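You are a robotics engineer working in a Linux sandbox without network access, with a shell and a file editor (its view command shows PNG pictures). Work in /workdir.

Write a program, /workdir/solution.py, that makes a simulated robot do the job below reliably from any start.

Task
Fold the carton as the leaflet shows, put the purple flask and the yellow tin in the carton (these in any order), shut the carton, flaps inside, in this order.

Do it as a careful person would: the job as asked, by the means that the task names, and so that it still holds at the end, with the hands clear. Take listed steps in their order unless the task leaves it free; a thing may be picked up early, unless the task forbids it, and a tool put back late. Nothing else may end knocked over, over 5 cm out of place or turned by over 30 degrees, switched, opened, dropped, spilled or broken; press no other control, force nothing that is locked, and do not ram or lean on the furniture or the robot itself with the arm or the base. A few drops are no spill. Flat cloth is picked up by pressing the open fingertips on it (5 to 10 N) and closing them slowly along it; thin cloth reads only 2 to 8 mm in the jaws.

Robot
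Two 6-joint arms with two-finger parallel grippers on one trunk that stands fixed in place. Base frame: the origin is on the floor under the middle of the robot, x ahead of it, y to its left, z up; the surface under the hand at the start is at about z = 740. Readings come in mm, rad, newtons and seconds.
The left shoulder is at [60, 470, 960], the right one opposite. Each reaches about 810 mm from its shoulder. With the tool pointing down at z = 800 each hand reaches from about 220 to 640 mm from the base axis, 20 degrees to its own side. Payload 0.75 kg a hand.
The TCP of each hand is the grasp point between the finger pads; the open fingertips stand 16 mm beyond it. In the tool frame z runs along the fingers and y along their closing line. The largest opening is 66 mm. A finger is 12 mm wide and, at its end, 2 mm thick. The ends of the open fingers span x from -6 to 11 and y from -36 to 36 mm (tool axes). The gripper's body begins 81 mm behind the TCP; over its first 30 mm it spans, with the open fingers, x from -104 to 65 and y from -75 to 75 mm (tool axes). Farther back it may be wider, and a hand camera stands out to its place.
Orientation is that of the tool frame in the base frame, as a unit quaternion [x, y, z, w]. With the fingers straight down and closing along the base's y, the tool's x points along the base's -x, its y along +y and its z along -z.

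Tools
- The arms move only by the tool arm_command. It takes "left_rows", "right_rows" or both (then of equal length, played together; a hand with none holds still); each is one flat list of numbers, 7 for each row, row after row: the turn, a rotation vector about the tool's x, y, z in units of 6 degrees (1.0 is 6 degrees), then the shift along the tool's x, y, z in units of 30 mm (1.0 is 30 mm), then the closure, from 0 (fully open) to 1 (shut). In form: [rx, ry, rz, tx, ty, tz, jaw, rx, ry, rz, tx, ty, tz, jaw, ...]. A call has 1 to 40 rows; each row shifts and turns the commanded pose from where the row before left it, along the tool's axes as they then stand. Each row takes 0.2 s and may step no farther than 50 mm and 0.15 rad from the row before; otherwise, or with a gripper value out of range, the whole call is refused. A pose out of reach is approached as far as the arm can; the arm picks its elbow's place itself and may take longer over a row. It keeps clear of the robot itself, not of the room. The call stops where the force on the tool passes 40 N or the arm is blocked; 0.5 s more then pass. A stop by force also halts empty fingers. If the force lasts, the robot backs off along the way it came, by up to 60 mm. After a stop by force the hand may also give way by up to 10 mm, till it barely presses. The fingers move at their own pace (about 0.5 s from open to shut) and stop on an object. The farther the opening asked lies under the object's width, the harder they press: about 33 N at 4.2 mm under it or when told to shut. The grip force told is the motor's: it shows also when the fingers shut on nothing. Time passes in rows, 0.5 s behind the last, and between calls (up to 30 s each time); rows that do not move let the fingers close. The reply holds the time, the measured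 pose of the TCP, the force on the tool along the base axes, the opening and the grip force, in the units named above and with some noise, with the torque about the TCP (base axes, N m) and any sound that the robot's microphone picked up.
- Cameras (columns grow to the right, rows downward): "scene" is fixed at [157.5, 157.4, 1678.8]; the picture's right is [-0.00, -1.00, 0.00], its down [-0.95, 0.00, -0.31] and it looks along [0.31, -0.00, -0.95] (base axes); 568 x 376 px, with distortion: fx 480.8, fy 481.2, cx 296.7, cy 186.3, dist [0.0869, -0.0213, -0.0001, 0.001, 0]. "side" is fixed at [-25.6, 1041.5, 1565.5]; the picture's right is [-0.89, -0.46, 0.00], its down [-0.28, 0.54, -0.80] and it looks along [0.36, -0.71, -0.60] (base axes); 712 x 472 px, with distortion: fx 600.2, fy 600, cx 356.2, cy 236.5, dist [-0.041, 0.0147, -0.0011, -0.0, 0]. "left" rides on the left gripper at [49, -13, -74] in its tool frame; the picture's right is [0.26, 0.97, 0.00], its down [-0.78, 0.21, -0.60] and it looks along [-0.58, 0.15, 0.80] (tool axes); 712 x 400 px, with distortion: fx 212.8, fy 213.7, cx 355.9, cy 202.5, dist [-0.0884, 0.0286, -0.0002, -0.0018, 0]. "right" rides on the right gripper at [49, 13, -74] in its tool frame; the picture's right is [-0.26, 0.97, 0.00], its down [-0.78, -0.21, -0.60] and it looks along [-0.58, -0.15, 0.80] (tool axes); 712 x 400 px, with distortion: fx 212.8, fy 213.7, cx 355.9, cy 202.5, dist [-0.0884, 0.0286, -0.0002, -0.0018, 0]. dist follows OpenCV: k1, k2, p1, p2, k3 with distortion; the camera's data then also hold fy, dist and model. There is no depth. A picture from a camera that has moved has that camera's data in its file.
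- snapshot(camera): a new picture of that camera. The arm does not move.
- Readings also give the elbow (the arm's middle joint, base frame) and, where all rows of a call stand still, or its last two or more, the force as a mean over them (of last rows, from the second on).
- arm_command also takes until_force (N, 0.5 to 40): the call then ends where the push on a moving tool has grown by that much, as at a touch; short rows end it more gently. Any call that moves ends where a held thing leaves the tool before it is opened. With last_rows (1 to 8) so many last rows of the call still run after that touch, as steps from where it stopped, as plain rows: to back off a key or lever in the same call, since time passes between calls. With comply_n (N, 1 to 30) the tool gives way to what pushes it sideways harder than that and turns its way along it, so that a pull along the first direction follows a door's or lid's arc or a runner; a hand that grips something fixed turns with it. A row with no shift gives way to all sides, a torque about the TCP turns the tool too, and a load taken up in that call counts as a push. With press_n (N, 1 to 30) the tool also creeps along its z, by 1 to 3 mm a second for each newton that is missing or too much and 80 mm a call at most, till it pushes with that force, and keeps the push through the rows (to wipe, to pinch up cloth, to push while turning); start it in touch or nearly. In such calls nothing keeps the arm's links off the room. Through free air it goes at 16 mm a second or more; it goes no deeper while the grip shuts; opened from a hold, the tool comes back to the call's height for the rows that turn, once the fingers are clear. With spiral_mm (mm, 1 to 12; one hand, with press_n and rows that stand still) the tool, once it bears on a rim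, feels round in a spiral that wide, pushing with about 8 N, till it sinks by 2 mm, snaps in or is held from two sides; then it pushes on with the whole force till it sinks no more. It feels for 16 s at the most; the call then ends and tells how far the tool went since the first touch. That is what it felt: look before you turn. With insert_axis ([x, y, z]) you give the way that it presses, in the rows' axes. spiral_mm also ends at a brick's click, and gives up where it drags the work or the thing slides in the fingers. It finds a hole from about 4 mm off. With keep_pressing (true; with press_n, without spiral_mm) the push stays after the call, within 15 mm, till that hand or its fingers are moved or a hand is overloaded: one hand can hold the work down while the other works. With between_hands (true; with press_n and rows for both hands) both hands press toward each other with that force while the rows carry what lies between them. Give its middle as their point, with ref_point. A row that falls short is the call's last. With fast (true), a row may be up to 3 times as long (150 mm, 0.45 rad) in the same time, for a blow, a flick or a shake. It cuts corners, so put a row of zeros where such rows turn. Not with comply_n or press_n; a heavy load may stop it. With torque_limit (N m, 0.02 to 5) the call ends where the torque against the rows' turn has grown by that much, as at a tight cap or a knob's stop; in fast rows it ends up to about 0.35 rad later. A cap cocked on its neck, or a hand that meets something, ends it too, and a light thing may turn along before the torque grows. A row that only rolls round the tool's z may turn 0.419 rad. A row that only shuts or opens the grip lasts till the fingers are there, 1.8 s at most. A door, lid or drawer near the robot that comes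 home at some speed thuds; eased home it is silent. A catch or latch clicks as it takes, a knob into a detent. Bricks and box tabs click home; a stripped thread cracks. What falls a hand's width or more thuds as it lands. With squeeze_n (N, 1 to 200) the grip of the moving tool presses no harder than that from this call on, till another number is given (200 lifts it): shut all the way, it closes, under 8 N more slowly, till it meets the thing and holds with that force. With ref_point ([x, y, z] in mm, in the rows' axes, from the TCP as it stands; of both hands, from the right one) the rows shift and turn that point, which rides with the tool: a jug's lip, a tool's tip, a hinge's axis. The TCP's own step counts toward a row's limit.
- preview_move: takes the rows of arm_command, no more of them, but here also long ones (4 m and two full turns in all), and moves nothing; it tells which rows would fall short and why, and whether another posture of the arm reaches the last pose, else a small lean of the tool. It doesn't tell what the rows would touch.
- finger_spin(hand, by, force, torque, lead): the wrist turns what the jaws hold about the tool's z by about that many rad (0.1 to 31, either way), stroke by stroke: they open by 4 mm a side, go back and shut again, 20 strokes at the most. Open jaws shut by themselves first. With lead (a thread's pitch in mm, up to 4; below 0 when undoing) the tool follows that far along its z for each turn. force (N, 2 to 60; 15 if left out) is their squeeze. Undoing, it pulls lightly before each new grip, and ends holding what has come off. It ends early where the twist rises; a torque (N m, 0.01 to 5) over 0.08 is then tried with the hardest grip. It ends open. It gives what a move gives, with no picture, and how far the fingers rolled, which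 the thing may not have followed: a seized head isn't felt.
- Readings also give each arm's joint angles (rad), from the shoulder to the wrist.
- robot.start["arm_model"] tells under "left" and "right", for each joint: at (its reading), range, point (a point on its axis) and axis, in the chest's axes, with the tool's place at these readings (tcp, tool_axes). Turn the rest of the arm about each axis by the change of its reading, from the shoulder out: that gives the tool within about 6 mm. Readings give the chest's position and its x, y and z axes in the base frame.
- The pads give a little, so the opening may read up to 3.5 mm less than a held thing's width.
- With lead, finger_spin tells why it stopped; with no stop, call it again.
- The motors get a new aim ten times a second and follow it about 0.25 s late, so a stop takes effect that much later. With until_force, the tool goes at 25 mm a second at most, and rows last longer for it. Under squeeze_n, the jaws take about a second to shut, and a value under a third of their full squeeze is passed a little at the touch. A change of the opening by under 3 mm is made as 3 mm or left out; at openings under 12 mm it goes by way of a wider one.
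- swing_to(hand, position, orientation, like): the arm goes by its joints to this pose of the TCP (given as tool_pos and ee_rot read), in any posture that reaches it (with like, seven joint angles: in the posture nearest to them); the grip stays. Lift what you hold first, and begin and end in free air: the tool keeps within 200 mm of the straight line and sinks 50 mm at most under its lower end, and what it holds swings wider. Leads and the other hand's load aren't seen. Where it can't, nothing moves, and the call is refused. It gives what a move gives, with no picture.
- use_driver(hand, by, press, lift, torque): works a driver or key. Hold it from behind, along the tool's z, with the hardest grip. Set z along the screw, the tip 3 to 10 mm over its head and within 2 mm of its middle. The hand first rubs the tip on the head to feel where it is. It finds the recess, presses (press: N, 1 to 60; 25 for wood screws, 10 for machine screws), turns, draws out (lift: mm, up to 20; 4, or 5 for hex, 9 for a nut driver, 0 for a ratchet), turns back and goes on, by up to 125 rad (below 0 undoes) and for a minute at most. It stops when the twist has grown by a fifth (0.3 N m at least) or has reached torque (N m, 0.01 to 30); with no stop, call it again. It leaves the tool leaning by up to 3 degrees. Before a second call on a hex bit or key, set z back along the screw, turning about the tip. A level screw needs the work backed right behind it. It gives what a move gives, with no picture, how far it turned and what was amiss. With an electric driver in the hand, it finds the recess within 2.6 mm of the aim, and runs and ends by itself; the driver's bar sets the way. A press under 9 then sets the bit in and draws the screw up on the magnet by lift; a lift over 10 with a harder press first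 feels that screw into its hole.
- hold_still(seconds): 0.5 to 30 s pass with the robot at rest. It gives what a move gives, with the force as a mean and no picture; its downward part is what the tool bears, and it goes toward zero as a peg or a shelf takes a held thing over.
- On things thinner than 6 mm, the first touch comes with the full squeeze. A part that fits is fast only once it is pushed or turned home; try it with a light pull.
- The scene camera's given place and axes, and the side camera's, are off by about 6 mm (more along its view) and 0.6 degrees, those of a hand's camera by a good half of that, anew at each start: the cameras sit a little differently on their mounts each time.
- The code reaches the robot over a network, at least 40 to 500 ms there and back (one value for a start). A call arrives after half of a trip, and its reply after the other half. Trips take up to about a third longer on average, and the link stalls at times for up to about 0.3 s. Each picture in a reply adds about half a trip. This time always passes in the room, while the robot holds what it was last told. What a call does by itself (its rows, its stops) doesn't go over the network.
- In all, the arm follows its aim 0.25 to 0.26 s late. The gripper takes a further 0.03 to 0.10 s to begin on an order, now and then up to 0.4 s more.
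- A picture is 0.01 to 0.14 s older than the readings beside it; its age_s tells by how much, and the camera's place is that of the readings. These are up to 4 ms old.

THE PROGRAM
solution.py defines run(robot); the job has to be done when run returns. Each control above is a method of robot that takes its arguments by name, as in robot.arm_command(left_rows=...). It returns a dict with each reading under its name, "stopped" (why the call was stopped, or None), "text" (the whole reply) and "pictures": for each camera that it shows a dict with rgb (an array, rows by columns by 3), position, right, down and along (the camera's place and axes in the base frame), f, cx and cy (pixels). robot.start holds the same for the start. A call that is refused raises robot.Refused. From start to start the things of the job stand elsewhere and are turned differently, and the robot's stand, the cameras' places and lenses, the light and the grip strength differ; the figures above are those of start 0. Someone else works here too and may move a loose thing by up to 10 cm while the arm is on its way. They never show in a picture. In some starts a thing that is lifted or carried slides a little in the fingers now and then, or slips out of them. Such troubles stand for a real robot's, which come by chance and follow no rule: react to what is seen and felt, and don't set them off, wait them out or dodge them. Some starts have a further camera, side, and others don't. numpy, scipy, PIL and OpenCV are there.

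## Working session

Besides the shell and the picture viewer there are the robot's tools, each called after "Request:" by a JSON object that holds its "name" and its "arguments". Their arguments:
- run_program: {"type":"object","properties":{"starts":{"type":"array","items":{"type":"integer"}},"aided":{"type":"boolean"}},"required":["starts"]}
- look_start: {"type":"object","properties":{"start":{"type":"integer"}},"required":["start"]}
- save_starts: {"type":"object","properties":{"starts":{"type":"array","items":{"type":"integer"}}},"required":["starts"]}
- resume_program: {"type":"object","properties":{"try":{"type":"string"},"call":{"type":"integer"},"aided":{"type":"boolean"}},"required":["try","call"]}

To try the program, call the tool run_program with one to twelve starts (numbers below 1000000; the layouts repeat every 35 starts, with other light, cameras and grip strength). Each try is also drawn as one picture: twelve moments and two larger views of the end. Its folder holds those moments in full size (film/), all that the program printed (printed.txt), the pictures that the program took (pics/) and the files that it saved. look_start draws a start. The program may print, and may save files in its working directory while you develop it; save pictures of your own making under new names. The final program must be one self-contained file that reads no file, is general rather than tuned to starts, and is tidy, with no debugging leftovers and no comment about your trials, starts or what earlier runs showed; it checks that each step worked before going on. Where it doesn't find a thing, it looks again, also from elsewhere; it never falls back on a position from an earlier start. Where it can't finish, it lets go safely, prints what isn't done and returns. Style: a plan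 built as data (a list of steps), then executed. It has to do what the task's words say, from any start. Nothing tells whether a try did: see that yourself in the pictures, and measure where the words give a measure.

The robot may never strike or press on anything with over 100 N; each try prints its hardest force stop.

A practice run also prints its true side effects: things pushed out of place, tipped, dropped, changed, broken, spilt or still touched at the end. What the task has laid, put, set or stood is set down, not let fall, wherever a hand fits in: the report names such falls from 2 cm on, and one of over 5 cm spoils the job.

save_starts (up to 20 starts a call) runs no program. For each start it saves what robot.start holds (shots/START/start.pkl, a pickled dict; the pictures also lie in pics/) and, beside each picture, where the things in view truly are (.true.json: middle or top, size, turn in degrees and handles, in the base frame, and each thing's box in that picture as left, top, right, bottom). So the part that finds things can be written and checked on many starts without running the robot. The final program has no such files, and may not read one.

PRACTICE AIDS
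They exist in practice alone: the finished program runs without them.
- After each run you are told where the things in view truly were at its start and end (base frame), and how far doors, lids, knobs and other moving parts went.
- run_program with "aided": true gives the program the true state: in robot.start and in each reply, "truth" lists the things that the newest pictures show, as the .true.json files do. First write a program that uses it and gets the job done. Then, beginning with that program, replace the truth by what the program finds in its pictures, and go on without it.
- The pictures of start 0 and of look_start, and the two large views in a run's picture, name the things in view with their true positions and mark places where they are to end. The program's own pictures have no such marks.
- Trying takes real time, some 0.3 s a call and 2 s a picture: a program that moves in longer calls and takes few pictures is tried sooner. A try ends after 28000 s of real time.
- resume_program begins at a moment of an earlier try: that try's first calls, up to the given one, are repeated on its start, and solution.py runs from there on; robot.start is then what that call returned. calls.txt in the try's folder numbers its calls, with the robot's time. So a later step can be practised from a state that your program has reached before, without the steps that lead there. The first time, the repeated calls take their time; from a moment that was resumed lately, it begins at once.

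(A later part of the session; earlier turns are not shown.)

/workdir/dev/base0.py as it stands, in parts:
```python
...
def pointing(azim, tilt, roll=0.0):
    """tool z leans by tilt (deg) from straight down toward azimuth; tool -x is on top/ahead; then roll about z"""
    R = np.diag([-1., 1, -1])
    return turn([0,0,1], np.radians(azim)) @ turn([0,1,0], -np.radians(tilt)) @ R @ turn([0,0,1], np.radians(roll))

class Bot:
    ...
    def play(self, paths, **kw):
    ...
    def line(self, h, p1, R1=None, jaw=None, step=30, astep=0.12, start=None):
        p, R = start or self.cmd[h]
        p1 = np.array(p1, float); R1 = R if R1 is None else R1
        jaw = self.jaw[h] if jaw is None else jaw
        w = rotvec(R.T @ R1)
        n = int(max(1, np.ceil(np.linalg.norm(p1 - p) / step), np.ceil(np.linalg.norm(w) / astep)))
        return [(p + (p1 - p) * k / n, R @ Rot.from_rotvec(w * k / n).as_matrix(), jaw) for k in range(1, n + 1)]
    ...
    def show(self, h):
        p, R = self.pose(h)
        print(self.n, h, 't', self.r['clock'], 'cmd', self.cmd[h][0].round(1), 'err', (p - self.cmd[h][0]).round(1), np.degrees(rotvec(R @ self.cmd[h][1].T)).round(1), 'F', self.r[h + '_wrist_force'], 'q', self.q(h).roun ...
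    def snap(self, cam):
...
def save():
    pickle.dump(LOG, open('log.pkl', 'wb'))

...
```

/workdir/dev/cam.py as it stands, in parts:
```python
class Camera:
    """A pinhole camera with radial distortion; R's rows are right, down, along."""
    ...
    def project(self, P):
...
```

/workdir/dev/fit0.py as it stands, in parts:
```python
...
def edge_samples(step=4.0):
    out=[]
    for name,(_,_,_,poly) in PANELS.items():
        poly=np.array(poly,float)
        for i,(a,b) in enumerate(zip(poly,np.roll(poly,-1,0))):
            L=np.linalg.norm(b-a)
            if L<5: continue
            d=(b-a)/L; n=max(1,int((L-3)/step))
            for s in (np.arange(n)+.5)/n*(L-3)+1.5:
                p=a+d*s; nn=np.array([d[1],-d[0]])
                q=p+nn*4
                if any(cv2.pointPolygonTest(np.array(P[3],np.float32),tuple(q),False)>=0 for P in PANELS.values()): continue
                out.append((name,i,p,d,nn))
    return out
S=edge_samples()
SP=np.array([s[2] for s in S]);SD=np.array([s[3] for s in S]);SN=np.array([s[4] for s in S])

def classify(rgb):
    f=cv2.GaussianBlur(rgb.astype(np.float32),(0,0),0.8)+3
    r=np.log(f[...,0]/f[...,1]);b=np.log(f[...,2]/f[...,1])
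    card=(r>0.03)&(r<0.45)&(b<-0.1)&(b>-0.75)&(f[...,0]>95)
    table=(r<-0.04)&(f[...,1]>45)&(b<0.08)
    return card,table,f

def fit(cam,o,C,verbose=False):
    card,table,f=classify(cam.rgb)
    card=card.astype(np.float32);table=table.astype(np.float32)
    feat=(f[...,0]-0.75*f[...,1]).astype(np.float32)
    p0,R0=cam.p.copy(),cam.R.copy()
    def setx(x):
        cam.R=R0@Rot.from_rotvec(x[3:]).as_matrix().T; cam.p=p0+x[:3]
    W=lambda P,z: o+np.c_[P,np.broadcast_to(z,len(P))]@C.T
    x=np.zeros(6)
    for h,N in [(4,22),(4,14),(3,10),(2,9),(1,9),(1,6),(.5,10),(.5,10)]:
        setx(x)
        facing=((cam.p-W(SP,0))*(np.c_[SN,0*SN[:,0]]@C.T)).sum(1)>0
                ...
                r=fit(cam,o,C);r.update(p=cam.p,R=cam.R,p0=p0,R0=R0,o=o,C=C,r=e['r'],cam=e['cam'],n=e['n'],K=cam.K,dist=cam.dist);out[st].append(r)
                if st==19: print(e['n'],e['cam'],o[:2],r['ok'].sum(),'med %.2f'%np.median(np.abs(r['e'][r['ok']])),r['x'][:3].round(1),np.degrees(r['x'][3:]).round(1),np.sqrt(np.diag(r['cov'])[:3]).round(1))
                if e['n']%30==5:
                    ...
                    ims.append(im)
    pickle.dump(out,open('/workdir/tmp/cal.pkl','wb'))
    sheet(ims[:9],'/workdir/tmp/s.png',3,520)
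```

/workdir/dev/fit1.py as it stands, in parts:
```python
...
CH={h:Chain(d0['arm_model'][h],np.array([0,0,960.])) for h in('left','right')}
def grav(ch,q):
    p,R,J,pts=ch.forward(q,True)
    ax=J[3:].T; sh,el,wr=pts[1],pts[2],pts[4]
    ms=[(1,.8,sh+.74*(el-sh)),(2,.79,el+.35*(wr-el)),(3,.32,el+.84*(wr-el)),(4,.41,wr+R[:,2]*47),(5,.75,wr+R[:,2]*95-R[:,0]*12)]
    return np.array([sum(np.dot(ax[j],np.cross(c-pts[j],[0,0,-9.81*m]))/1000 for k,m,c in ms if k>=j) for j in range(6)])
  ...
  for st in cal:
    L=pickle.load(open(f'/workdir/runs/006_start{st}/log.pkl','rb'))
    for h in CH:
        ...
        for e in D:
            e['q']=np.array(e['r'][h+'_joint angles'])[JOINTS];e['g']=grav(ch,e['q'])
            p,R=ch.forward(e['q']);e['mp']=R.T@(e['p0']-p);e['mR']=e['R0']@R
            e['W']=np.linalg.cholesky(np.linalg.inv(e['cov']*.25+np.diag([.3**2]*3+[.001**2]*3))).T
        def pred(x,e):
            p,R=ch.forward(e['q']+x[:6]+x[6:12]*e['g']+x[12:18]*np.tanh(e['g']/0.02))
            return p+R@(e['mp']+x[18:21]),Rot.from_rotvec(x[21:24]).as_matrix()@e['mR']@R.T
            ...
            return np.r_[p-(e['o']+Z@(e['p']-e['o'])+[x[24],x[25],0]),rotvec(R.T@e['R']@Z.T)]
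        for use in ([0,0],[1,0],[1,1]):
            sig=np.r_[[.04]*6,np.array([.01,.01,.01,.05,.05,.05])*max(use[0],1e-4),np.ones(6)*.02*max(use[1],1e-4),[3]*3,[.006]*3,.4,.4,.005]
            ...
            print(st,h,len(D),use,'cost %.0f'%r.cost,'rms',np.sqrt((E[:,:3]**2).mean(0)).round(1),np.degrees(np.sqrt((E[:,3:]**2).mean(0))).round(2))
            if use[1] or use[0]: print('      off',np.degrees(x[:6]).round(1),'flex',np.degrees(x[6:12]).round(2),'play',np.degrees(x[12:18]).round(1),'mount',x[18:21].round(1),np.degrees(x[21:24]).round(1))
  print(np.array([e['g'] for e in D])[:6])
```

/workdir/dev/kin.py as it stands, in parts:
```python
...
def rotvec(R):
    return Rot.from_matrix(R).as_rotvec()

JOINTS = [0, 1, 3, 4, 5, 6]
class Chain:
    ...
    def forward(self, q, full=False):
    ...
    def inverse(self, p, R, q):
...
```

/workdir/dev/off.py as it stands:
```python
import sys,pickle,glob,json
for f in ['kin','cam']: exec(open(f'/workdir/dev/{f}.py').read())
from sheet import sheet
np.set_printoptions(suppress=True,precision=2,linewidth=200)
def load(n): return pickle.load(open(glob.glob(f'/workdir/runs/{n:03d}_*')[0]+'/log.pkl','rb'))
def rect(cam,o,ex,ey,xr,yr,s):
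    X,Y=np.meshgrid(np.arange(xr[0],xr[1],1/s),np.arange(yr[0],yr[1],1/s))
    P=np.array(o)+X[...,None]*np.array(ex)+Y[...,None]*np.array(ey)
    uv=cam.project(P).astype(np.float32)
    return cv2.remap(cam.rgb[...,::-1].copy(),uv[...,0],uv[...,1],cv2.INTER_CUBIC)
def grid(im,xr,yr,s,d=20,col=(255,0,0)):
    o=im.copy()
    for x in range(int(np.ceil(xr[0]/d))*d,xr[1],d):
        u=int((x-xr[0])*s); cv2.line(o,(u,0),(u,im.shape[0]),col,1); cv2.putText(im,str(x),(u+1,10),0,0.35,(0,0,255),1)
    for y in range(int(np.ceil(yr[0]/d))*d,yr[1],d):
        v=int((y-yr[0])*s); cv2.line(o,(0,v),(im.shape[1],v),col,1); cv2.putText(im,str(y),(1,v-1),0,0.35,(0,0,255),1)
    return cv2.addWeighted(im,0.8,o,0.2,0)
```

```bash
cd /workdir/dev; python3 - <<'EOF'
s=open('fit0.py').read()
a=s.index('def classify');b=s.index('def fit(')
s=s[:a]+'''def classify(rgb,uv):
    f=cv2.GaussianBlur(rgb.astype(np.float32),(0,0),0.8)+3
    uv=np.round(uv).astype(int);uv=uv[(uv>=0).all(1)&(uv[:,0]<f.shape[1])&(uv[:,1]<f.shape[0])]
    c=f[uv[:,1],uv[:,0]];c=c[(c[:,0]>110)&(c[:,0]>c[:,1])&(c[:,1]>1.1*c[:,2])]
    ref=np.median(c,0) if len(c)>5 else np.array([220,185,135.])
    f=f/ref.astype(np.float32)
    r=np.log(f[...,0]/f[...,1]);b=np.log(f[...,2]/f[...,1])
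    card=(r>-0.13)&(r<0.2)&(b<0.16)&(b>-0.35)&(f[...,0]>0.45)
    table=(r<-0.2)&(f[...,1]>.3)&(b<0.42)
    return card,table,f*200

GP=np.array([(x,y) for x in range(-100,101,10) for y in range(-140,261,10) if abs(x)<70 or abs(y)<100],float)
'''+s[b:]
s=s.replace("classify(cam.rgb)","classify(cam.rgb,cam.project(o+np.c_[GP,0*GP[:,0]]@C.T))")
s=s.replace("feat=(f[...,0]-0.75*f[...,1])","feat=(f[...,0]-0.5*f[...,1])")
s=s.replace("""    return out
S=""","""    for sg in (1,-1):
        poly=np.array([(sg*x,y) for x,y in [(27,-69),(27,-65),(63,-65),(63,-69)]][::sg],float)
        for i,(a,b) in enumerate(zip(poly,np.roll(poly,-1,0))):
            L=np.linalg.norm(b-a);d=(b-a)/L; n=max(1,int((L-3)/step))
            for s in (np.arange(n)+.5)/n*(L-3)+1.5: out.append(('slot%d'%sg,i,a+d*s,d,np.array([d[1],-d[0]])))
    return out
S=""")
s=s.replace("if st==19: print","if st==99: print").replace("z=z,cov","z=z,n2=n,cov")
s=s.replace("    pickle.dump(out","""    import collections
    acc=collections.defaultdict(list)
    for st in out:
        for r in out[st]:
            cam=Camera(dict(rgb=0,position=r['p'],right=r['R'][0],down=r['R'][1],along=r['R'][2],f=r['K'][0,0],fy=r['K'][1,1],cx=r['K'][0,2],cy=r['K'][1,2],dist=r['dist']))
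            W=lambda P: r['o']+np.c_[P,r['z']]@r['C'].T
            sc=((cam.project(W(SP+SN))-cam.project(W(SP)))*r['n2']).sum(1)
            for i in np.where(r['ok']&(sc>0.8)&(abs(r['e'])<4))[0]: acc[S[i][:2]].append((-r['e'][i]/sc[i],r['z'][i]))
    for k,v in sorted(acc.items()):
        v=np.array(v);m=v[:,1]>0
        print(k,len(v),'top %.2f bottom %.2f'%(np.median(v[m,0]) if m.any() else 9,np.median(v[~m,0]) if (~m).any() else 9),end=' ; ')
    pickle.dump(out""")
open('fit0.py','w').write(s)
s=open('fit1.py').read()
s=s.replace("for use in ([0,0],[1,0],[1,1]):","for use in ([0,0],[1,0],[1,1]):").replace("x[12:18]*np.tanh(e['g']/0.02)","x[12:18]*e['s']")
s=s.replace("            p,R=ch.forward(e['q']);e['mp']","""            mv=[m for m in L if m['n']==e['n']-1][0];qc,_=ch.inverse(*mv['cmd'][h],e['q']);qb,_=ch.inverse(*mv['paths'][h][max(-2,-len(mv['paths'][h]))][:2],qc);e['s']=np.tanh((qc-qb)/.01)
            p,R=ch.forward(e['q']);e['mp']""")
s=s.replace("if use[1] or use[0]:","if use[1]:")
open('fit1.py','w').write(s)
EOF
python3 fit0.py; echo; python3 fit1.py
```

```text
('back', 1) 26 top 1.52 bottom 9.00 ; ('bear+', 1) 396 top -0.47 bottom 9.00 ; ('bear+', 2) 219 top -0.19 bottom -0.25 ; ('bear+', 3) 306 top 0.31 bottom 0.01 ; ('bear+', 4) 14 top -0.08 bottom -0.73 ; ('bear-', 0) 228 top 0.14 bottom -0.01 ; ('bear-', 1) 185 top -0.13 bottom -0.36 ; ('bear-', 2) 318 top -0.36 bottom 9.00 ; ('bear-', 4) 11 top 0.35 bottom -0.62 ; ('fear+', 0) 76 top 0.09 bottom 0.02 ; ('fear+', 1) 81 top -0.01 bottom 9.00 ; ('fear+', 2) 244 top -0.31 bottom 9.00 ; ('fear+', 4) 9 top 0.07 bottom -1.22 ; ('fear-', 1) 234 top -0.28 bottom 9.00 ; ('fear-', 2) 86 top 0.01 bottom 9.00 ; ('fear-', 3) 111 top 0.12 bottom 0.01 ; ('fear-', 4) 10 top -0.30 bottom -1.42 ; ('flap', 0) 59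 top -0.65 bottom 9.00 ; ('flap', 1) 96 top 0.03 bottom 9.00 ; ('flap', 2) 95 top -0.26 bottom 9.00 ; ('inner', 1) 67 top -0.32 bottom -0.41 ; ('inner', 3) 18 top 0.19 bottom 0.13 ; ('inner', 4) 170 top 0.17 bottom -0.02 ; ('inner', 6) 257 top 0.13 bottom 0.04 ; ('inner', 7) 12 top 0.07 bottom 9.00 ; ('inner', 9) 46 top -0.37 bottom -0.54 ; ('inner', 11) 116 top 0.10 bottom 0.13 ; ('lid', 0) 86 top 0.38 bottom 0.48 ; ('lid', 1) 13 top 1.08 bottom 9.00 ; ('lid', 2) 61 top 0.27 bottom 1.09 ; ('side+', 1) 2274 top 0.03 bottom 9.00 ; ('side-', 1) 1605 top 0.03 bottom 9.00 ; ('slot-1', 0) 9 top 0.35 bottom -0.77 ; ('slot-1', 1) 140 top -0.37 bottom -0.58 ; ('slot-1', 2) 11 top -0.30 bottom -0.56 ; ('slot-1', 3) 127 top -0.15 bottom -0.46 ; ('slot1', 0) 11 top 0.04 bottom -1.40 ; ('slot1', 1) 153 top -0.56 bottom -0.82 ; ('slot1', 2) 9 top 0.07 bottom -0.49 ; ('slot1', 3) 147 top -0.00 bottom -0.22 ; ('top', 0) 21 top -0.21 bottom -0.19 ; ('top', 2) 35 top -0.32 bottom 0.17 ; ('wing+', 0) 49 top -0.28 bottom -0.20 ; ('wing+', 1) 65 top 0.23 bottom -0.04 ; ('wing+', 2) 136 top 0.29 bottom 0.39 ; ('wing+', 3) 190 top 0.28 bottom 0.58 ; ('wing+', 4) 633 top 0.04 bottom -0.15 ; ('wing+', 5) 97 top 0.54 bottom 9.00 ; ('wing-', 0) 63 top 0.50 bottom 9.00 ; ('wing-', 1) 387 top 0.02 bottom 9.00 ; ('wing-', 2) 160 top 0.35 bottom 0.29 ; ('wing-', 3) 111 top 0.52 bottom 0.12 ; ('wing-', 4) 42 top 0.43 bottom 0.10 ; ('wing-', 5) 31 top -0.25 bottom -0.28 ; 
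4 left 22 [0, 0] cost 136 rms [1.8 1.4 0.7] [0.25 0.42 0.16]
4 left 22 [1, 0] cost 127 rms [1.8 1.3 0.6] [0.25 0.43 0.16]
4 left 22 [1, 1] cost 125 rms [1.8 1.3 0.6] [0.26 0.43 0.15]
      off [-0.4  1.  -1.2  2.   0.4  0.8] flex [ 0.   -0.04  0.08  0.02  0.08 -0.89] play [ 0. -0. -0. -0. -0. -0.] mount [ 2.9  0.  -0.4] [ 0.  -0.1 -0.1]
4 right 16 [0, 0] cost 89 rms [1.3 1.1 1.1] [0.11 0.28 0.17]
4 right 16 [1, 0] cost 84 rms [1.2 1.1 0.9] [0.11 0.29 0.18]
4 right 16 [1, 1] cost 80 rms [1.2 1.1 0.8] [0.11 0.29 0.19]
      off [ 1.  -0.1  0.1 -3.  -0.5  3.3] flex [ 0.    0.03  0.04 -0.01 -0.42  0.15] play [-0.  -0.1 -0.1 -0.   0.  -0. ] mount [-1.7  3.  -5.9] [ 0.4 -0.  -0.1]
19 left 22 [0, 0] cost 112 rms [1.4 1.2 1.2] [0.34 0.31 0.24]
19 left 22 [1, 0] cost 110 rms [1.4 1.3 1.1] [0.34 0.31 0.23]
19 left 22 [1, 1] cost 108 rms [1.3 1.2 1.2] [0.35 0.31 0.25]
      off [-1.9 -0.1  0.1  3.9  1.2 -2.5] flex [-0.   -0.01  0.04  0.24  0.02 -0.06] play [-0. -0. -0.  0.  0. -0.] mount [-6.1  4.8  4.8] [ 0.  -0.1 -0.1]
19 right 21 [0, 0] cost 115 rms [1.2 1.  0.4] [0.1  0.17 0.27]
19 right 21 [1, 0] cost 109 rms [1.2 1.  0.4] [0.1  0.19 0.24]
19 right 21 [1, 1] cost 108 rms [1.2 1.  0.4] [0.1  0.19 0.24]
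      off [-0.2  0.6 -0.8  0.4  0.4 -1.3] flex [ 0.   -0.03  0.13  0.15 -0.11  3.63] play [ 0. -0. -0.  0. -0.  0.] mount [-5.8 -4.1  3.6] [0.3 0.1 0.1]
12 left 21 [0, 0] cost 99 rms [1.1 1.4 1.1] [0.27 0.22 0.21]
12 left 21 [1, 0] cost 92 rms [1.1 1.3 1. ] [0.28 0.22 0.22]
12 left 21 [1, 1] cost 89 rms [1.1 1.3 1. ] [0.27 0.21 0.22]
      off [ 0.7  0.2 -0.1 -2.4  0.   2.2] flex [ 0.   -0.02  0.04  0.32  0.13 -0.18] play [-0.  -0.  -0.  -0.  -0.  -0.1] mount [ 1.  -0.8 -2.4] [0.2 0.  0. ]
12 right 22 [0, 0] cost 99 rms [0.9 0.8 0.7] [0.15 0.23 0.12]
12 right 22 [1, 0] cost 90 rms [0.9 0.8 0.7] [0.16 0.23 0.1 ]
12 right 22 [1, 1] cost 88 rms [0.9 0.8 0.7] [0.16 0.23 0.09]
      off [ 2.1  0.2  0.  -4.2 -2.1  0.3] flex [ 0.   -0.04  0.06  0.27  0.05 -1.93] play [0. 0. 0. 0. 0. 0.] mount [ 2.1  2.6 -3.6] [ 0.2 -0.2 -0.1]
7 left 22 [0, 0] cost 105 rms [1.2 1.2 0.8] [0.28 0.23 0.17]
7 left 22 [1, 0] cost 104 rms [1.3 1.2 0.8] [0.28 0.22 0.17]
7 left 22 [1, 1] cost 99 rms [1.3 1.2 0.8] [0.27 0.23 0.18]
      off [ 0.4 -0.  -0.1 -1.3 -0.3  2.1] flex [-0.    0.    0.07  0.1  -0.01 -0.  ] play [-0.  -0.  -0.   0.  -0.  -0.1] mount [-1.5 -1.4  3.2] [ 0.3 -0.3 -0.1]
7 right 22 [0, 0] cost 113 rms [0.9 0.8 0.7] [0.09 0.16 0.27]
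7 right 22 [1, 0] cost 110 rms [0.9 0.8 0.7] [0.09 0.15 0.28]
7 right 22 [1, 1] cost 109 rms [0.9 0.8 0.7] [0.08 0.14 0.28]
      off [ 0.   0.5 -0.6 -0.3  0.8 -2.3] flex [ 0.   -0.02  0.04 -0.23  0.03 -2.11] play [ 0. -0. -0. -0.  0.  0.] mount [-7.1 -1.6  5.6] [0.1 0.  0.1]
[[ 0.   13.71  5.41  0.12  0.4  -0.  ]
 [ 0.   11.07  4.19 -0.46 -0.13 -0.02]
 [ 0.    9.8   3.79 -0.43 -0.24  0.06]
 [ 0.   13.17  4.95 -0.37 -0.06  0.01]
 [ 0.   13.26  5.01 -0.43  0.01  0.01]
 [ 0.   13.13  4.94 -0.25  0.17 -0.02]]
```

```bash
cd /workdir/dev; cat > fit3.py <<'EOF'
from fit1 import *
np.set_printoptions(precision=1)
for st in [4,19,12,7]:
    L=pickle.load(open(f'/workdir/runs/006_start{st}/log.pkl','rb'))
    for h in CH:
        ch=CH[h];D=[];prev=None;T=[];E=[]
        for e in L:
            if e['kind']!='move': continue
            q=np.array(e['r'][h+'_joint angles'])[JOINTS]
            if h in e['paths']:
                qs=[];qq=q
                for p,R,_ in e['paths'][h][::-1]:
                    qq,_=ch.inverse(p,R,qq);qs.append(qq)
                qs=qs[::-1]
                J=ch.forward(q,True)[2];tau=J[:3].T@e['r'][h+'_wrist_force']/1000+J[3:].T@e['r'][h+'_wrist_torque']
                T.append(tau);E.append(q-qs[-1])
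                if prev is not None: D.append((prev[0],np.array([prev[1]]+qs),q,grav(ch,q)))
                prev=(q,qs[-1])
        T=np.array(T);E=np.array(E)
        print(st,h,'kp',np.array([np.polyfit(E[:,j],T[:,j],1)[0] for j in range(6)]),'tau0',np.array([np.polyfit(E[:,j],T[:,j],1)[1] for j in range(6)]).round(2).tolist(),'corr',[round(np.corrcoef(E[:,j],T[:,j])[0,1],2).item() for j in range(6)])
        n=max(len(d[1]) for d in D);Q=np.array([np.vstack([np.repeat(d[1][:1],n-len(d[1]),0),d[1]]) for d in D]);q0=np.array([d[0] for d in D]);q1=np.array([d[2] for d in D]);G=np.array([d[3] for d in D])
        t=np.arange(0,(n-1)*.2+.5,.02);Qt=np.array([[np.interp(t,np.arange(n)*.2,Q[i,:,j]) for j in range(6)] for i in range(len(D))])
        def sim(x):
            x=x.reshape(3,6);q=q0.copy()
            for k in range(len(t)):
                e=Qt[:,:,k]+x[1]/1000-q;q+=.02/max(.02,0)*0+np.sign(e)*np.maximum(abs(e)-x[0]/1000,0)*np.minimum(1,.02/x[2])
            return (q-q1).ravel()*1000
        r=least_squares(sim,np.r_[[4,20,10,4,4,4],np.zeros(6),np.ones(6)*.2],loss='soft_l1',bounds=([0]*6+[-50]*6+[.03]*6,[60]*12+[1]*6));x=r.x.reshape(3,6)
        print('     band',x[0],'sag',x[1],'tau',x[2].round(2).tolist(),'rms',np.sqrt((sim(r.x).reshape(-1,6)**2).mean(0)))
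EOF
python3 fit3.py
```

```text
4 left kp [-65.6   7.5 288.2   5.1 -75.6   0.6] tau0 [-0.08, 0.67, 0.51, -0.01, 0.5, 0.0] corr [-0.28, 0.09, 0.72, 0.13, -0.19, 0.08]
     band [ 1.8 20.1  8.7  1.5  5.5  2.6] sag [ 0.4  6.3 -0.2 -1.   2.1  0.8] tau [0.18, 0.03, 0.03, 0.18, 0.14, 0.16] rms [2.7 5.7 6.8 3.9 5.1 4.1]
4 right kp [ -14.1   -6.2  319.6   -0.1 -119.6    1.3] tau0 [-0.05, 0.89, -0.58, 0.04, -0.65, 0.0] corr [-0.04, -0.07, 0.8, -0.0, -0.29, 0.17]
     band [ 1.7 19.6  7.4  1.6  0.   1.1] sag [ 0.8  7.3  1.6 -6.8  0.1  7.2] tau [0.17, 0.04, 0.13, 0.18, 0.21, 0.16] rms [2.4 7.7 5.9 6.4 5.8 5.5]
19 left kp [ -3.1  -5.2 231.    8.9 -44.1   0.1] tau0 [-0.05, 1.1, 1.03, -0.08, 0.29, 0.01] corr [-0.02, -0.08, 0.79, 0.26, -0.15, 0.02]
     band [ 3.1 19.7  6.5  4.2  3.7  5.9] sag [ 0.1  6.7 -3.4  0.8  5.9 -2.2] tau [0.04, 0.16, 0.22, 0.16, 0.21, 0.09] rms [2.8 7.2 7.5 5.8 5.3 6.3]
19 right kp [115.7   1.3 131.6  16.4 -30.2  -1.5] tau0 [-0.11, 0.87, 0.98, -0.05, 0.42, 0.0] corr [0.31, 0.02, 0.49, 0.49, -0.1, -0.23]
     band [ 2.4 22.5  7.3  3.2  1.8  4.6] sag [ 0.8 11.8 -2.9 -1.5  4.   3.5] tau [0.03, 0.08, 0.07, 0.19, 0.2, 0.06] rms [ 1.6 11.1 14.   4.4  9.   5. ]
12 left kp [ -73.7    6.8  212.3   -3.9 -102.4   -0.1] tau0 [-0.11, 0.57, 0.88, -0.0, 0.32, -0.0] corr [-0.28, 0.11, 0.73, -0.19, -0.33, -0.01]
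     band [ 1.9 21.  11.3  3.3  7.4  7.1] sag [-1.2  9.1 -2.4 -5.9  4.8  2.1] tau [0.16, 0.03, 0.04, 0.19, 0.03, 0.11] rms [ 2.   5.4 10.   9.9  6.3 10.6]
12 right kp [ -13.8  -40.4  233.2   -3.6 -159.1    1.5] tau0 [-0.01, 2.36, -1.54, -0.12, 0.09, -0.0] corr [-0.05, -0.54, 0.83, -0.08, -0.48, 0.27]
     band [ 1.3 18.3  8.3  3.1  4.7  0.3] sag [ -2.9  27.2   7.  -19.9  -2.2   7.5] tau [0.19, 0.17, 0.21, 0.19, 0.2, 0.19] rms [2.  8.9 7.3 5.2 5.5 6.7]
7 left kp [ 12.9 -21.2 243.3  15.6 -85.9   1. ] tau0 [-0.09, 0.91, -0.24, -0.01, -0.17, 0.01] corr [0.08, -0.32, 0.74, 0.47, -0.24, 0.18]
     band [ 3.2 13.8  9.9  3.   4.   0. ] sag [ 0.1  0.9  2.7 -0.9 -1.4 -0.7] tau [0.13, 0.2, 0.03, 0.03, 0.19, 0.16] rms [3.5 8.3 8.2 7.  5.2 6.3]
7 right kp [  94.9   -9.7  265.    -0.  -134.7    3.3] tau0 [-0.34, 1.09, -0.63, 0.09, -0.64, -0.02] corr [0.26, -0.11, 0.77, -0.0, -0.32, 0.44]
     band [ 3.2 19.   5.9  4.3  2.3  5. ] sag [  0.5  12.8   1.4 -14.3  -0.4   4.5] tau [0.04, 0.19, 0.2, 0.03, 0.19, 0.15] rms [1.7 8.3 7.5 6.9 5.6 4.9]
```

```bash
cd /workdir/dev; cat > fit4.py <<'EOF'
from fit1 import *
np.set_printoptions(precision=1)
st,h=12,'right'
L=pickle.load(open(f'/workdir/runs/006_start{st}/log.pkl','rb'))
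ch=CH[h]
for e in L:
    if e['kind']!='move' or h not in e['paths']: continue
    q=np.array(e['r'][h+'_joint angles'])[JOINTS]
    qs=[];qq=q
    for p,R,_ in e['paths'][h][::-1][:2]:
        qq,_=ch.inverse(p,R,qq);qs.append(qq)
    J=ch.forward(q,True)[2];tau=J[:3].T@e['r'][h+'_wrist_force']/1000+J[3:].T@e['r'][h+'_wrist_torque']
    f=lambda v,fmt:' '.join(fmt%x for x in v)
    print(f(q[[1,2,4]],'%5.2f'),'| d',f((qs[0]-qs[-1])*1000,'%4.0f'),'| e',f((q-qs[0])*1000,'%4.0f'),'| t',f(tau,'%5.1f'),'|',f(np.array(e['r'][h+'_tool_pos'])-e['cmd'][h][0],'%5.1f'))
EOF
python3 fit4.py
```

```text
-0.34  2.13  1.35 | d  120   14  -21   -2    5  120 | e    0   -1   15   -9   -6    3 | t  -0.3   1.1   3.8  -0.1   1.2   0.0 |  -2.1  -2.3  -3.8
 0.70  1.31  0.67 | d   11   85 -119   33   13 -124 | e   -4   10   20  -26   -7   19 | t   0.1   1.4   5.2   0.0   3.0  -0.0 |   2.3  -8.1 -12.2
 0.60  1.53  0.70 | d  -47  -11   20   -2    5 -158 | e    1   46   -5  -25   -4   21 | t   0.5  -0.1  -4.7   0.4  -3.0   0.1 |  -1.4  -4.2 -23.3
 0.53  1.85  0.45 | d   10   -2   17  -16  -14  141 | e   -5   41   -5  -32   11   21 | t  -0.7   0.4  -3.9  -0.1  -2.0   0.1 |   0.1  -8.3 -18.5
 0.71  1.36  1.14 | d  -22   61 -115   45  140  -45 | e   -0   -1   25  -20  -20    4 | t   1.9   1.0   4.7  -0.7   3.1  -0.0 |  -1.8  -5.8  -8.6
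 0.66  1.44  0.76 | d   67   17  -17 -192   -6  184 | e   -8   27   18   -6    3   -1 | t  -0.3   2.4   3.8   0.2   2.1   0.0 |  -0.7 -11.3 -20.9
 1.01  0.80  1.54 | d   -1   84 -138   29  139  -49 | e   -1    4   26  -19  -12    7 | t   0.8   2.8   6.2  -0.3   4.9   0.0 |   1.0  -6.5 -10.2
 1.06  0.66  1.44 | d  -20   20  -51  -45  -37   -3 | e   -2    8   22  -12    2    1 | t  -0.5   3.5   6.6  -0.2   5.9   0.0 |  -1.4  -7.5 -10.7
 0.76  1.42  0.83 | d   13  -26   66  -40  -63  -59 | e   -9   53   -8   -7   12    8 | t   0.5  -0.1  -4.9  -0.2  -3.2   0.1 |   1.3 -10.3 -25.8
 0.93  1.01  1.34 | d  -24   29  -54   38   59   61 | e   -0    9   17  -17   -7   -3 | t  -0.1   2.5   6.1  -0.1   4.2  -0.1 |  -0.1  -6.2  -9.2
 0.41  1.79  0.65 | d    8  -46   59  -30  -59  136 | e   -5   46   -9  -21    9    6 | t  -0.4   0.5  -4.2  -0.0  -2.4   0.0 |   1.2  -5.6 -19.9
 0.72  1.20  1.13 | d   16   50  -89  -24   63  -91 | e   -5   10   16  -15   -5   13 | t  -0.5   2.1   5.6   0.2   3.6   0.1 |   1.9  -6.8  -9.5
 0.95  0.89  1.22 | d    8    9   -1   40  -28  100 | e   -6   14   10  -22    5    2 | t   0.6   0.7   3.1  -0.2   3.0  -0.1 |   3.9  -8.0 -12.1
 0.79  1.28  1.15 | d  -10   -9   19   -4   -1 -127 | e   -1   50   -3  -16    3   17 | t  -1.2  -1.0  -5.5   0.6  -3.8   0.1 |  -1.9  -7.8 -25.1
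 0.89  1.13  1.01 | d   20   32  -50  -44   28  149 | e   -5   10   22  -14   -9    1 | t  -0.8   2.4   6.0  -0.2   3.8   0.0 |   2.2  -8.7 -11.6
 0.96  1.00  0.97 | d  -20   26  -48   47   33 -148 | e    0    6   24  -26  -13   12 | t   1.5   2.5   6.0  -0.4   4.1  -0.0 |   0.8  -7.7 -12.1
 0.65  1.52  0.92 | d  -22  -75  109   75   13  -96 | e    1   50   -8  -29  -15   15 | t  -1.5   0.6  -4.1   0.4  -3.4  -0.1 |   1.5  -4.7 -25.7
 0.68  1.36  0.99 | d  -15   23  -51  -58   28  128 | e   -2    5   20  -10  -12   -2 | t   1.3   1.5   5.1  -0.3   3.1   0.0 |  -0.5  -5.7  -8.8
 1.13  0.55  1.27 | d   40  143 -276  -38  123   28 | e   -3  -12   67  -15  -33   -1 | t   0.6   3.9   6.1  -0.1   5.4  -0.0 |   1.7  -7.9 -14.4
 0.86  1.00  1.17 | d  -33  -15   18   11    4   79 | e    2   49   -0  -24   -7    3 | t  -1.5  -1.3  -6.0   0.1  -5.0  -0.1 |  -0.6  -5.8 -29.6
 0.48  1.71  0.67 | d  -18  -26   53   56  -32 -184 | e   -1   42  -10  -33    6   22 | t  -0.4   0.6  -3.8   0.3  -2.2  -0.1 |  -0.6  -5.2 -20.2
 1.14  0.58  1.40 | d   34  160 -296    4  160   64 | e   -7    4   36  -21  -18  -10 | t   1.9   4.0   6.1  -0.4   5.4  -0.0 |   4.5  -7.9 -15.2
 0.81  1.33  0.71 | d  -14  -10   22  -13  -37  103 | e   -4   49   -3  -16    3   -5 | t  -1.0   0.6  -4.2   0.5  -2.8   0.0 |  -2.7  -8.2 -29.0
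 0.69  1.29  0.85 | d    0  -36  -30  -29   57   43 | e   -2   46   17  -20  -11    4 | t  -0.2   4.6   3.7  -0.7   0.8  -0.0 |  -1.6  -8.6 -34.0
-0.33  2.12  1.35 | d  -70  -40   10  -29   56   -5 | e    9   10    4  -10  -11   12 | t   0.1  -0.4  -3.9   0.1  -2.6   0.0 |   1.3   1.0  -3.9
```

```bash
cd /workdir/dev; cat > fit3.py <<'EOF'
from fit1 import *
np.set_printoptions(precision=1)
for st in [4,19,12,7]:
    L=pickle.load(open(f'/workdir/runs/006_start{st}/log.pkl','rb'));d=pickle.load(open(f'/workdir/shots/{st}/start.pkl','rb'))
    for h in CH:
        ch=CH[h];D=[];prev=None;p0=np.array(d[h+'_tool_pos']);R0=Rot.from_quat(d[h+'_ee_rot']).as_matrix()
        for e in L:
            if e['kind']!='move': continue
            q=np.array(e['r'][h+'_joint angles'])[JOINTS]
            if h in e['paths']:
                qs=[];qq=q
                for p,R,_ in e['paths'][h][::-1]:
                    qq,_=ch.inverse(p,R,qq);qs.append(qq)
                qs=qs[::-1]
                p,R,J,_=ch.forward(q,True);r=p-p0
                A=np.eye(6);A[:3,3:]=-np.cross(np.eye(3),r).T*-1*-1
                A[:3,3:]=np.array([np.cross(a,r) for a in np.eye(3)]).T
                if prev is not None: D.append((prev[0],np.array([prev[1]]+qs),q,grav(ch,q),np.linalg.solve(J,A)))
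                prev=(q,qs[-1])
        n=max(len(d[1]) for d in D);Q=np.array([np.vstack([np.repeat(d[1][:1],n-len(d[1]),0),d[1]]) for d in D]);q0=np.array([d[0] for d in D]);q1=np.array([d[2] for d in D]);G=np.array([d[3] for d in D]);A=np.array([d[4] for d in D])
        t=np.arange(0,(n-1)*.2+.5,.02);Qt=np.array([[np.interp(t,np.arange(n)*.2,Q[i,:,j]) for j in range(6)] for i in range(len(D))])
        def sim(x):
            x=x.reshape(4,6);q=q0.copy();off=A@(x[3]*[1,1,1,.001,.001,.001])+x[1]*G/1000
            for k in range(len(t)):
                e=Qt[:,:,k]+off-q;q+=np.sign(e)*np.maximum(abs(e)-x[0]/1000,0)*np.minimum(1,.02/x[2])
            return np.r_[(q-q1).ravel()*1000,x[3]/5,x[1]/10]
        r=least_squares(sim,np.r_[[4,20,10,4,4,4],np.zeros(6),np.ones(6)*.2,np.zeros(6)],loss='soft_l1',bounds=([0]*6+[-50]*6+[.03]*6+[-50]*6,[60]*12+[1]*6+[50]*6));x=r.x.reshape(4,6)
        print(st,h,'band',x[0],'sag',x[1],'tau',x[2].round(2).tolist(),'rms',np.sqrt((sim(r.x)[:-12].reshape(-1,6)**2).mean(0)),'\n      init',x[3],'to straight',rotvec(np.diag([-1,1,-1.])@R0.T)*1000)
EOF
python3 fit3.py
```

```text
4 left band [ 1.6 19.9  6.6  2.4  4.9  2.1] sag [0.  2.1 1.  4.6 3.5 6.1] tau [0.18, 0.19, 0.16, 0.18, 0.13, 0.16] rms [1.9 4.1 6.9 2.4 5.1 3.7] 
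      init [ -0.5   0.3   7.9 -14.1 -11.9  -0.1] to straight [-8. -8.  0.]
4 right band [ 1.8 21.2  7.1  1.2  2.9  1. ] sag [ 0.   3.2 -0.4 13.1  5.9  4.8] tau [0.18, 0.04, 0.08, 0.17, 0.18, 0.16] rms [1.4 3.3 5.1 3.4 5.3 3.9] 
      init [ -2.9  -1.8  10.4  15.6 -16.8  -4.6] to straight [ 6. -8. -2.]
19 left band [ 3.5 18.9  6.6  1.7  2.3  4.4] sag [-0.   2.2  1.4  0.7 -6.8  2.9] tau [0.04, 0.23, 0.24, 0.2, 0.23, 0.04] rms [2.7 5.1 7.4 4.  5.  4.8] 
      init [  0.6  -0.9   8.8 -14.7 -11.4  -2.4] to straight [-8. -8.  0.]
19 right band [ 2.6 25.2 10.7  3.2  1.1  3.5] sag [  0.    1.7   2.8   7.9 -15.8  17.3] tau [0.03, 0.12, 0.03, 0.16, 0.22, 0.09] rms [1.6 7.5 9.8 3.  7.9 4.2] 
      init [ 0.2  1.   7.8 15.9 -8.9 -0.2] to straight [10. -6.  0.]
12 left band [ 2.  21.1  9.3  3.6  8.3  5.3] sag [  0.    2.    1.2   6.9 -10.1  -0.3] tau [0.18, 0.18, 0.16, 0.16, 0.03, 0.03] rms [2.  3.1 6.6 7.7 5.5 8.5] 
      init [ 0.6  0.1  6.9 -7.  -9.3 -1.9] to straight [-8. -8.  0.]
12 right band [ 1.9 20.4  8.6  1.4  6.6  0.5] sag [-0.   2.6  0.5 11.9  3.4  0.7] tau [0.17, 0.18, 0.18, 0.2, 0.16, 0.19] rms [1.4 4.7 6.9 2.9 4.6 3.4] 
      init [ -1.1  -1.6   5.6  -9.6 -11.5  -3.4] to straight [-24. -24.   0.]
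7 left band [ 3.3 16.5  7.9  0.9  3.9  3.3] sag [-0.   1.6  2.6  8.3 -1.2 -1.4] tau [0.03, 0.2, 0.17, 0.19, 0.18, 0.15] rms [2.3 4.7 5.  3.9 3.5 4.5] 
      init [  0.8  -1.   10.3 -20.  -17.4   1.5] to straight [-12.  -8.   0.]
7 right band [ 3.  22.1  6.   0.7  0.8  0.5] sag [ 0.   2.4  1.6  5.5 12.8 -5.9] tau [0.13, 0.2, 0.21, 0.21, 0.22, 0.19] rms [1.5 3.7 6.1 3.3 4.8 3.6] 
      init [  0.7   0.6   8.   13.5 -24.4   1.9] to straight [  6. -10.   0.]
```

```bash
cd /workdir; cat > dev/e4.py <<'EOF'
def run(robot):
    b = Bot(robot)
    rng = np.random.default_rng(1)
    try:
        for rnd, (x, y, tilt) in enumerate([(330, 130, 30), (430, 130, 20), (300, 220, 10)]):
            base = {'left': (np.array([x, y, 850.]), pointing(-90, tilt)), 'right': (np.array([x, -y, 850.]), pointing(90, tilt))}
            for h, (p, R) in base.items():
                b.r = robot.swing_to(hand=h, position=p.tolist(), orientation=Rot.from_matrix(R).as_quat().tolist())
                b.cmd[h] = (p, R); b.show(h)
                if rnd == 0: print([l for l in b.r['text'].split('\n') if not l.startswith(('left_', 'right_', 'chest'))])
            b.play({h: b.line(h, base[h][0]) * 2 for h in base})
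            for k in range(30):
                paths = {}
                for h, (p, R) in base.items():
                    if k % 5 == 4: paths[h] = b.line(h, b.cmd[h][0]) * 3
                    else: paths[h] = b.line(h, p + rng.uniform(-1, 1, 3) * [8, 25][k // 15], Rot.from_rotvec(rng.uniform(-1, 1, 3) * [0.02, 0.08][k // 15]).as_matrix() @ R, step=rng.choice([4, 8, 20]))
                b.play(paths)
    finally:
        save()
EOF
cat dev/kin.py dev/base0.py dev/e4.py > solution.py
```

```text
(no output)
```

Request:
{"name": "run_program", "arguments": {"starts": [4,12]}}

```text
start 4: the program ran to its end; ended at 162 s after 99 calls; force stops 0; side effects: none; picture: runs/007_start4/film.png
truly, at the start (base frame, mm): carton middle [344.0, -38.0, 741.0], turned 6.0 degrees; purple flask middle [524.0, 21.0, 753.0], turned 123.0 degrees; carton inside top [344.0, -36.0, 743.0], turned 6.0 degrees; yellow tin middle [525.0, -186.0, 753.0], turned -146.0 degrees; carton lid middle [324.0, 142.0, 741.0], turned to 0.0 degrees (shut 90.0, open 0.0); carton back wall middle [334.0, 55.0, 741.0], turned to -0.0 degrees (shut 90.0, open 0.0); carton right lid wing middle [414.0, 155.0, 741.0], turned to 0.0 degrees (shut 90.0, open 0.0); carton left lid wing middle [233.0, 135.0, 741.0], turned to 0.0 degrees (shut 90.0, open 0.0); carton right back ear middle [434.0, 65.0, 741.0], turned to 0.0 degrees (shut 90.0, open 0.0); carton lid flap middle [314.0, 225.0, 741.0], turned to 0.0 degrees (shut 90.0, open 0.0); carton inner wall middle [360.0, -175.0, 741.0], turned to 0.0 degrees (shut 90.0, open 0.0); carton left back ear middle [234.0, 43.0, 741.0], turned to 0.0 degrees (shut 90.0, open 0.0); carton wall top middle [357.0, -153.0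, 741.0], turned to 0.0 degrees (shut 90.0, open 0.0); carton front wall middle [355.0, -130.0, 741.0], turned to -0.0 degrees (shut 90.0, open 0.0); carton left front ear middle [255.0, -143.0, 741.0], turned to 0.0 degrees (shut 90.0, open 0.0); battery cell middle [350.0, -372.0, 752.0], turned -90.0 degrees
truly, at the end (base frame, mm): carton middle [344.0, -38.0, 741.0], turned 6.0 degrees; purple flask middle [524.0, 21.0, 753.0], turned 123.0 degrees; carton inside top [344.0, -36.0, 743.0], turned 6.0 degrees; yellow tin middle [525.0, -186.0, 753.0], turned -146.0 degrees; carton lid flap middle [314.0, 225.0, 741.0], turned to 0.0 degrees (shut 90.0, open 0.0); carton lid middle [324.0, 142.0, 741.0], turned to 0.0 degrees (shut 90.0, open 0.0); carton inner wall middle [360.0, -175.0, 741.0], turned to 0.0 degrees (shut 90.0, open 0.0); carton wall top middle [357.0, -153.0, 741.0], turned to 0.0 degrees (shut 90.0, open 0.0); carton left lid wing middle [233.0, 135.0, 741.0], turned to 0.0 degrees (shut 90.0, open 0.0); carton front wall middle [355.0, -130.0, 741.0], turned to -0.0 degrees (shut 90.0, open 0.0); carton left front ear middle [255.0, -143.0, 741.0], turned to 0.0 degrees (shut 90.0, open 0.0); carton right lid wing middle [414.0, 155.0, 741.0], turned to 0.0 degrees (shut 90.0, open 0.0); carton back wall middle [334.0, 55.0, 741.0], turned to -0.0 degrees (shut 90.0, open 0.0); carton right front ear middle [455.0, -120.0, 741.0], turned to 0.0 degrees (shut 90.0, open 0.0); battery cell middle [350.0, -372.0, 752.0], turned -90.0 degrees; carton left back ear middle [234.0, 43.0, 741.0], turned to 0.0 degrees (shut 90.0, open 0.0)
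truly, parts that move: carton lid turns from 90 (shut) to 0 (open) degrees: 0 at the start, 0 to 0 on the way, 0 at the end; carton back wall turns from 90 (shut) to 0 (open) degrees: -0 at the start, -0 to -0 on the way, -0 at the end; carton right lid wing turns from 90 (shut) to 0 (open) degrees: 0 at the start, 0 to 0 on the way, 0 at the end; carton left lid wing turns from 90 (shut) to 0 (open) degrees: 0 at the start, 0 to 0 on the way, 0 at the end; carton right back ear turns from 90 (shut) to 0 (open) degrees: 0 at the start, 0 to 0 on the way, 0 at the end; carton lid flap turns from 90 (shut) to 0 (open) degrees: 0 at the start, 0 to 0 on the way, 0 at the end; carton inner wall turns from 90 (shut) to 0 (open) degrees: 0 at the start, 0 to 0 on the way, 0 at the end; carton left back ear turns from 90 (shut) to 0 (open) degrees: 0 at the start, 0 to 0 on the way, 0 at the end
0 left t 2.5 cmd [330. 130. 850.] err [ -4.2   2.3 -14.2] [ 1.4  1.4 -0.2] F [8.9, -8.1, -4.2] q [ 0.73  0.33  2.04  0.75  0.58 -1.44]
['clock: 2.5']
0 right t 4.9 cmd [ 330. -130.  850.] err [-0.1 -1.2 -1.2] [-0.2  0.4 -0.2] F [2.9, 1.1, 4.4] q [ 0.72  0.3   2.04  0.75  0.58 -1.44]
['clock: 4.9']
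31 left t 56.1 cmd [430. 130. 850.] err [-4.7  1.5 -5.6] [ 0.1  0.8 -0.2] F [-12.1, 8.3, 0.6] q [ 0.63  0.52  1.6   0.38  0.86 -1.17]
31 right t 57.3 cmd [ 430. -130.  850.] err [-4.5 -1.7 -6. ] [-0.2  0.7  0.2] F [-10.7, -7.2, 0.7] q [ 0.64  0.52  1.6   0.38  0.85 -1.17]
62 left t 109.3 cmd [300. 220. 850.] err [ -1.9   2.5 -11. ] [1.3 1.6 0.2] F [10.2, -7.7, -4.1] q [ 0.73  0.18  2.17  0.2   0.73 -0.98]
62 right t 110.7 cmd [ 300. -220.  850.] err [ -1.6  -1.6 -10.5] [-0.8  1.4  0.1] F [8.4, 7.1, -3.5] q [ 0.73  0.17  2.17  0.2   0.72 -0.99]

start 12: the program ran to its end; ended at 160 s after 99 calls; force stops 0; side effects: none; picture: runs/007_start12/film.png
truly, at the start (base frame, mm): carton middle [345.0, -22.0, 741.0], turned 12.0 degrees; purple flask middle [536.0, 108.0, 753.0], turned -16.0 degrees; carton inside top [344.0, -20.0, 743.0], turned 12.0 degrees; yellow tin middle [539.0, -113.0, 753.0], turned 116.0 degrees; turntable platter middle [440.0, -730.0, 756.0], turned 90.0 degrees; speed knob middle [275.0, -575.0, 750.0], turned 90.0 degrees; carton lid middle [306.0, 155.0, 741.0], turned to 0.0 degrees (shut 90.0, open 0.0); carton back wall middle [325.0, 69.0, 741.0], turned to -0.0 degrees (shut 90.0, open 0.0); carton right lid wing middle [394.0, 177.0, 741.0], turned to 0.0 degrees (shut 90.0, open 0.0); snow screen middle [322.0, -955.0, 751.0], turned -90.0 degrees; carton lid flap middle [288.0, 237.0, 741.0], turned to 0.0 degrees (shut 90.0, open 0.0); carton left lid wing middle [216.0, 138.0, 741.0], turned to 0.0 degrees (shut 90.0, open 0.0); carton right back ear middle [423.0, 90.0, 741.0], turned to 0.0 degrees (shut 90.0, open 0.0); carton left back ear middle [227.0, 47.0, 741.0], turned to 0.0 degrees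 (shut 90.0, open 0.0); turntable base middle [439.0, -495.0, 764.0], turned -90.0 degrees; carton right side middle [443.0, 0.0, 741.0], turned to 0.0 degrees (shut 90.0, open 0.0)
truly, at the end (base frame, mm): carton middle [345.0, -22.0, 741.0], turned 12.0 degrees; purple flask middle [536.0, 108.0, 753.0], turned -16.0 degrees; carton inside top [344.0, -20.0, 743.0], turned 12.0 degrees; yellow tin middle [539.0, -113.0, 753.0], turned 116.0 degrees; carton lid flap middle [288.0, 237.0, 741.0], turned to 0.0 degrees (shut 90.0, open 0.0); carton lid middle [306.0, 155.0, 741.0], turned to 0.0 degrees (shut 90.0, open 0.0); large gear middle [275.0, -265.0, 752.0], turned 90.0 degrees; carton right lid wing middle [394.0, 177.0, 741.0], turned to 0.0 degrees (shut 90.0, open 0.0); carton inner wall middle [374.0, -156.0, 741.0], turned to 0.0 degrees (shut 90.0, open 0.0); carton left lid wing middle [216.0, 138.0, 741.0], turned to 0.0 degrees (shut 90.0, open 0.0); carton left front ear middle [267.0, -135.0, 741.0], turned to 0.0 degrees (shut 90.0, open 0.0); carton wall top middle [369.0, -135.0, 741.0], turned to 0.0 degrees (shut 90.0, open 0.0); battery cell middle [400.0, -272.0, 752.0], turned -90.0 degrees; carton front wall middle [364.0, -113.0, 741.0], turned to -0.0 degrees (shut 90.0, open 0.0); carton back wall middle [325.0, 69.0, 741.0], turned to -0.0 degrees (shut 90.0, open 0.0); orange roller middle [372.0, -340.0, 755.0], turned 180.0 degrees
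truly, parts that move: carton lid turns from 90 (shut) to 0 (open) degrees: 0 at the start, 0 to 0 on the way, 0 at the end; carton back wall turns from 90 (shut) to 0 (open) degrees: -0 at the start, -0 to -0 on the way, -0 at the end; carton right lid wing turns from 90 (shut) to 0 (open) degrees: 0 at the start, 0 to 0 on the way, 0 at the end; carton lid flap turns from 90 (shut) to 0 (open) degrees: 0 at the start, 0 to 0 on the way, 0 at the end; carton left lid wing turns from 90 (shut) to 0 (open) degrees: 0 at the start, 0 to 0 on the way, 0 at the end; carton right back ear turns from 90 (shut) to 0 (open) degrees: 0 at the start, 0 to 0 on the way, 0 at the end; carton left back ear turns from 90 (shut) to 0 (open) degrees: 0 at the start, 0 to 0 on the way, 0 at the end; carton right side turns from 90 (shut) to 0 (open) degrees: 0 at the start, 0 to 0 on the way, 0 at the end
0 left t 2.5 cmd [330. 130. 850.] err [-0.5 -0.4 -0.2] [ 0.3  0.2 -0.3] F [1.8, -1.5, 4.7] q [ 0.73  0.3   2.03  0.74  0.58 -1.44]
['clock: 2.5']
0 right t 5.0 cmd [ 330. -130.  850.] err [ 0.4 -0.5 -1.1] [-0.3  0.3 -0. ] F [3.5, 1.9, 5.7] q [ 0.73  0.3   2.03  0.74  0.58 -1.43]
['clock: 5.0']
31 left t 55.6 cmd [430. 130. 850.] err [-5.2  1.4 -6.3] [ 0.3  0.6 -0.2] F [-11.8, 7.8, 1.0] q [ 0.64  0.52  1.6   0.38  0.85 -1.16]
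31 right t 56.8 cmd [ 430. -130.  850.] err [-5.5 -2.1 -6.7] [-0.5  0.6  0.1] F [-12.7, -8.6, -0.2] q [ 0.64  0.52  1.61  0.37  0.85 -1.16]
62 left t 108.2 cmd [300. 220. 850.] err [ -1.8   2.8 -11.3] [1.4 1.6 0.2] F [9.6, -7.9, -5.5] q [ 0.73  0.18  2.17  0.19  0.73 -0.98]
62 right t 109.5 cmd [ 300. -220.  850.] err [-0.9 -1.9 -9.8] [-1.   1.4 -0.2] F [9.9, 8.0, -3.7] q [ 0.73  0.17  2.16  0.2   0.73 -0.98]
```

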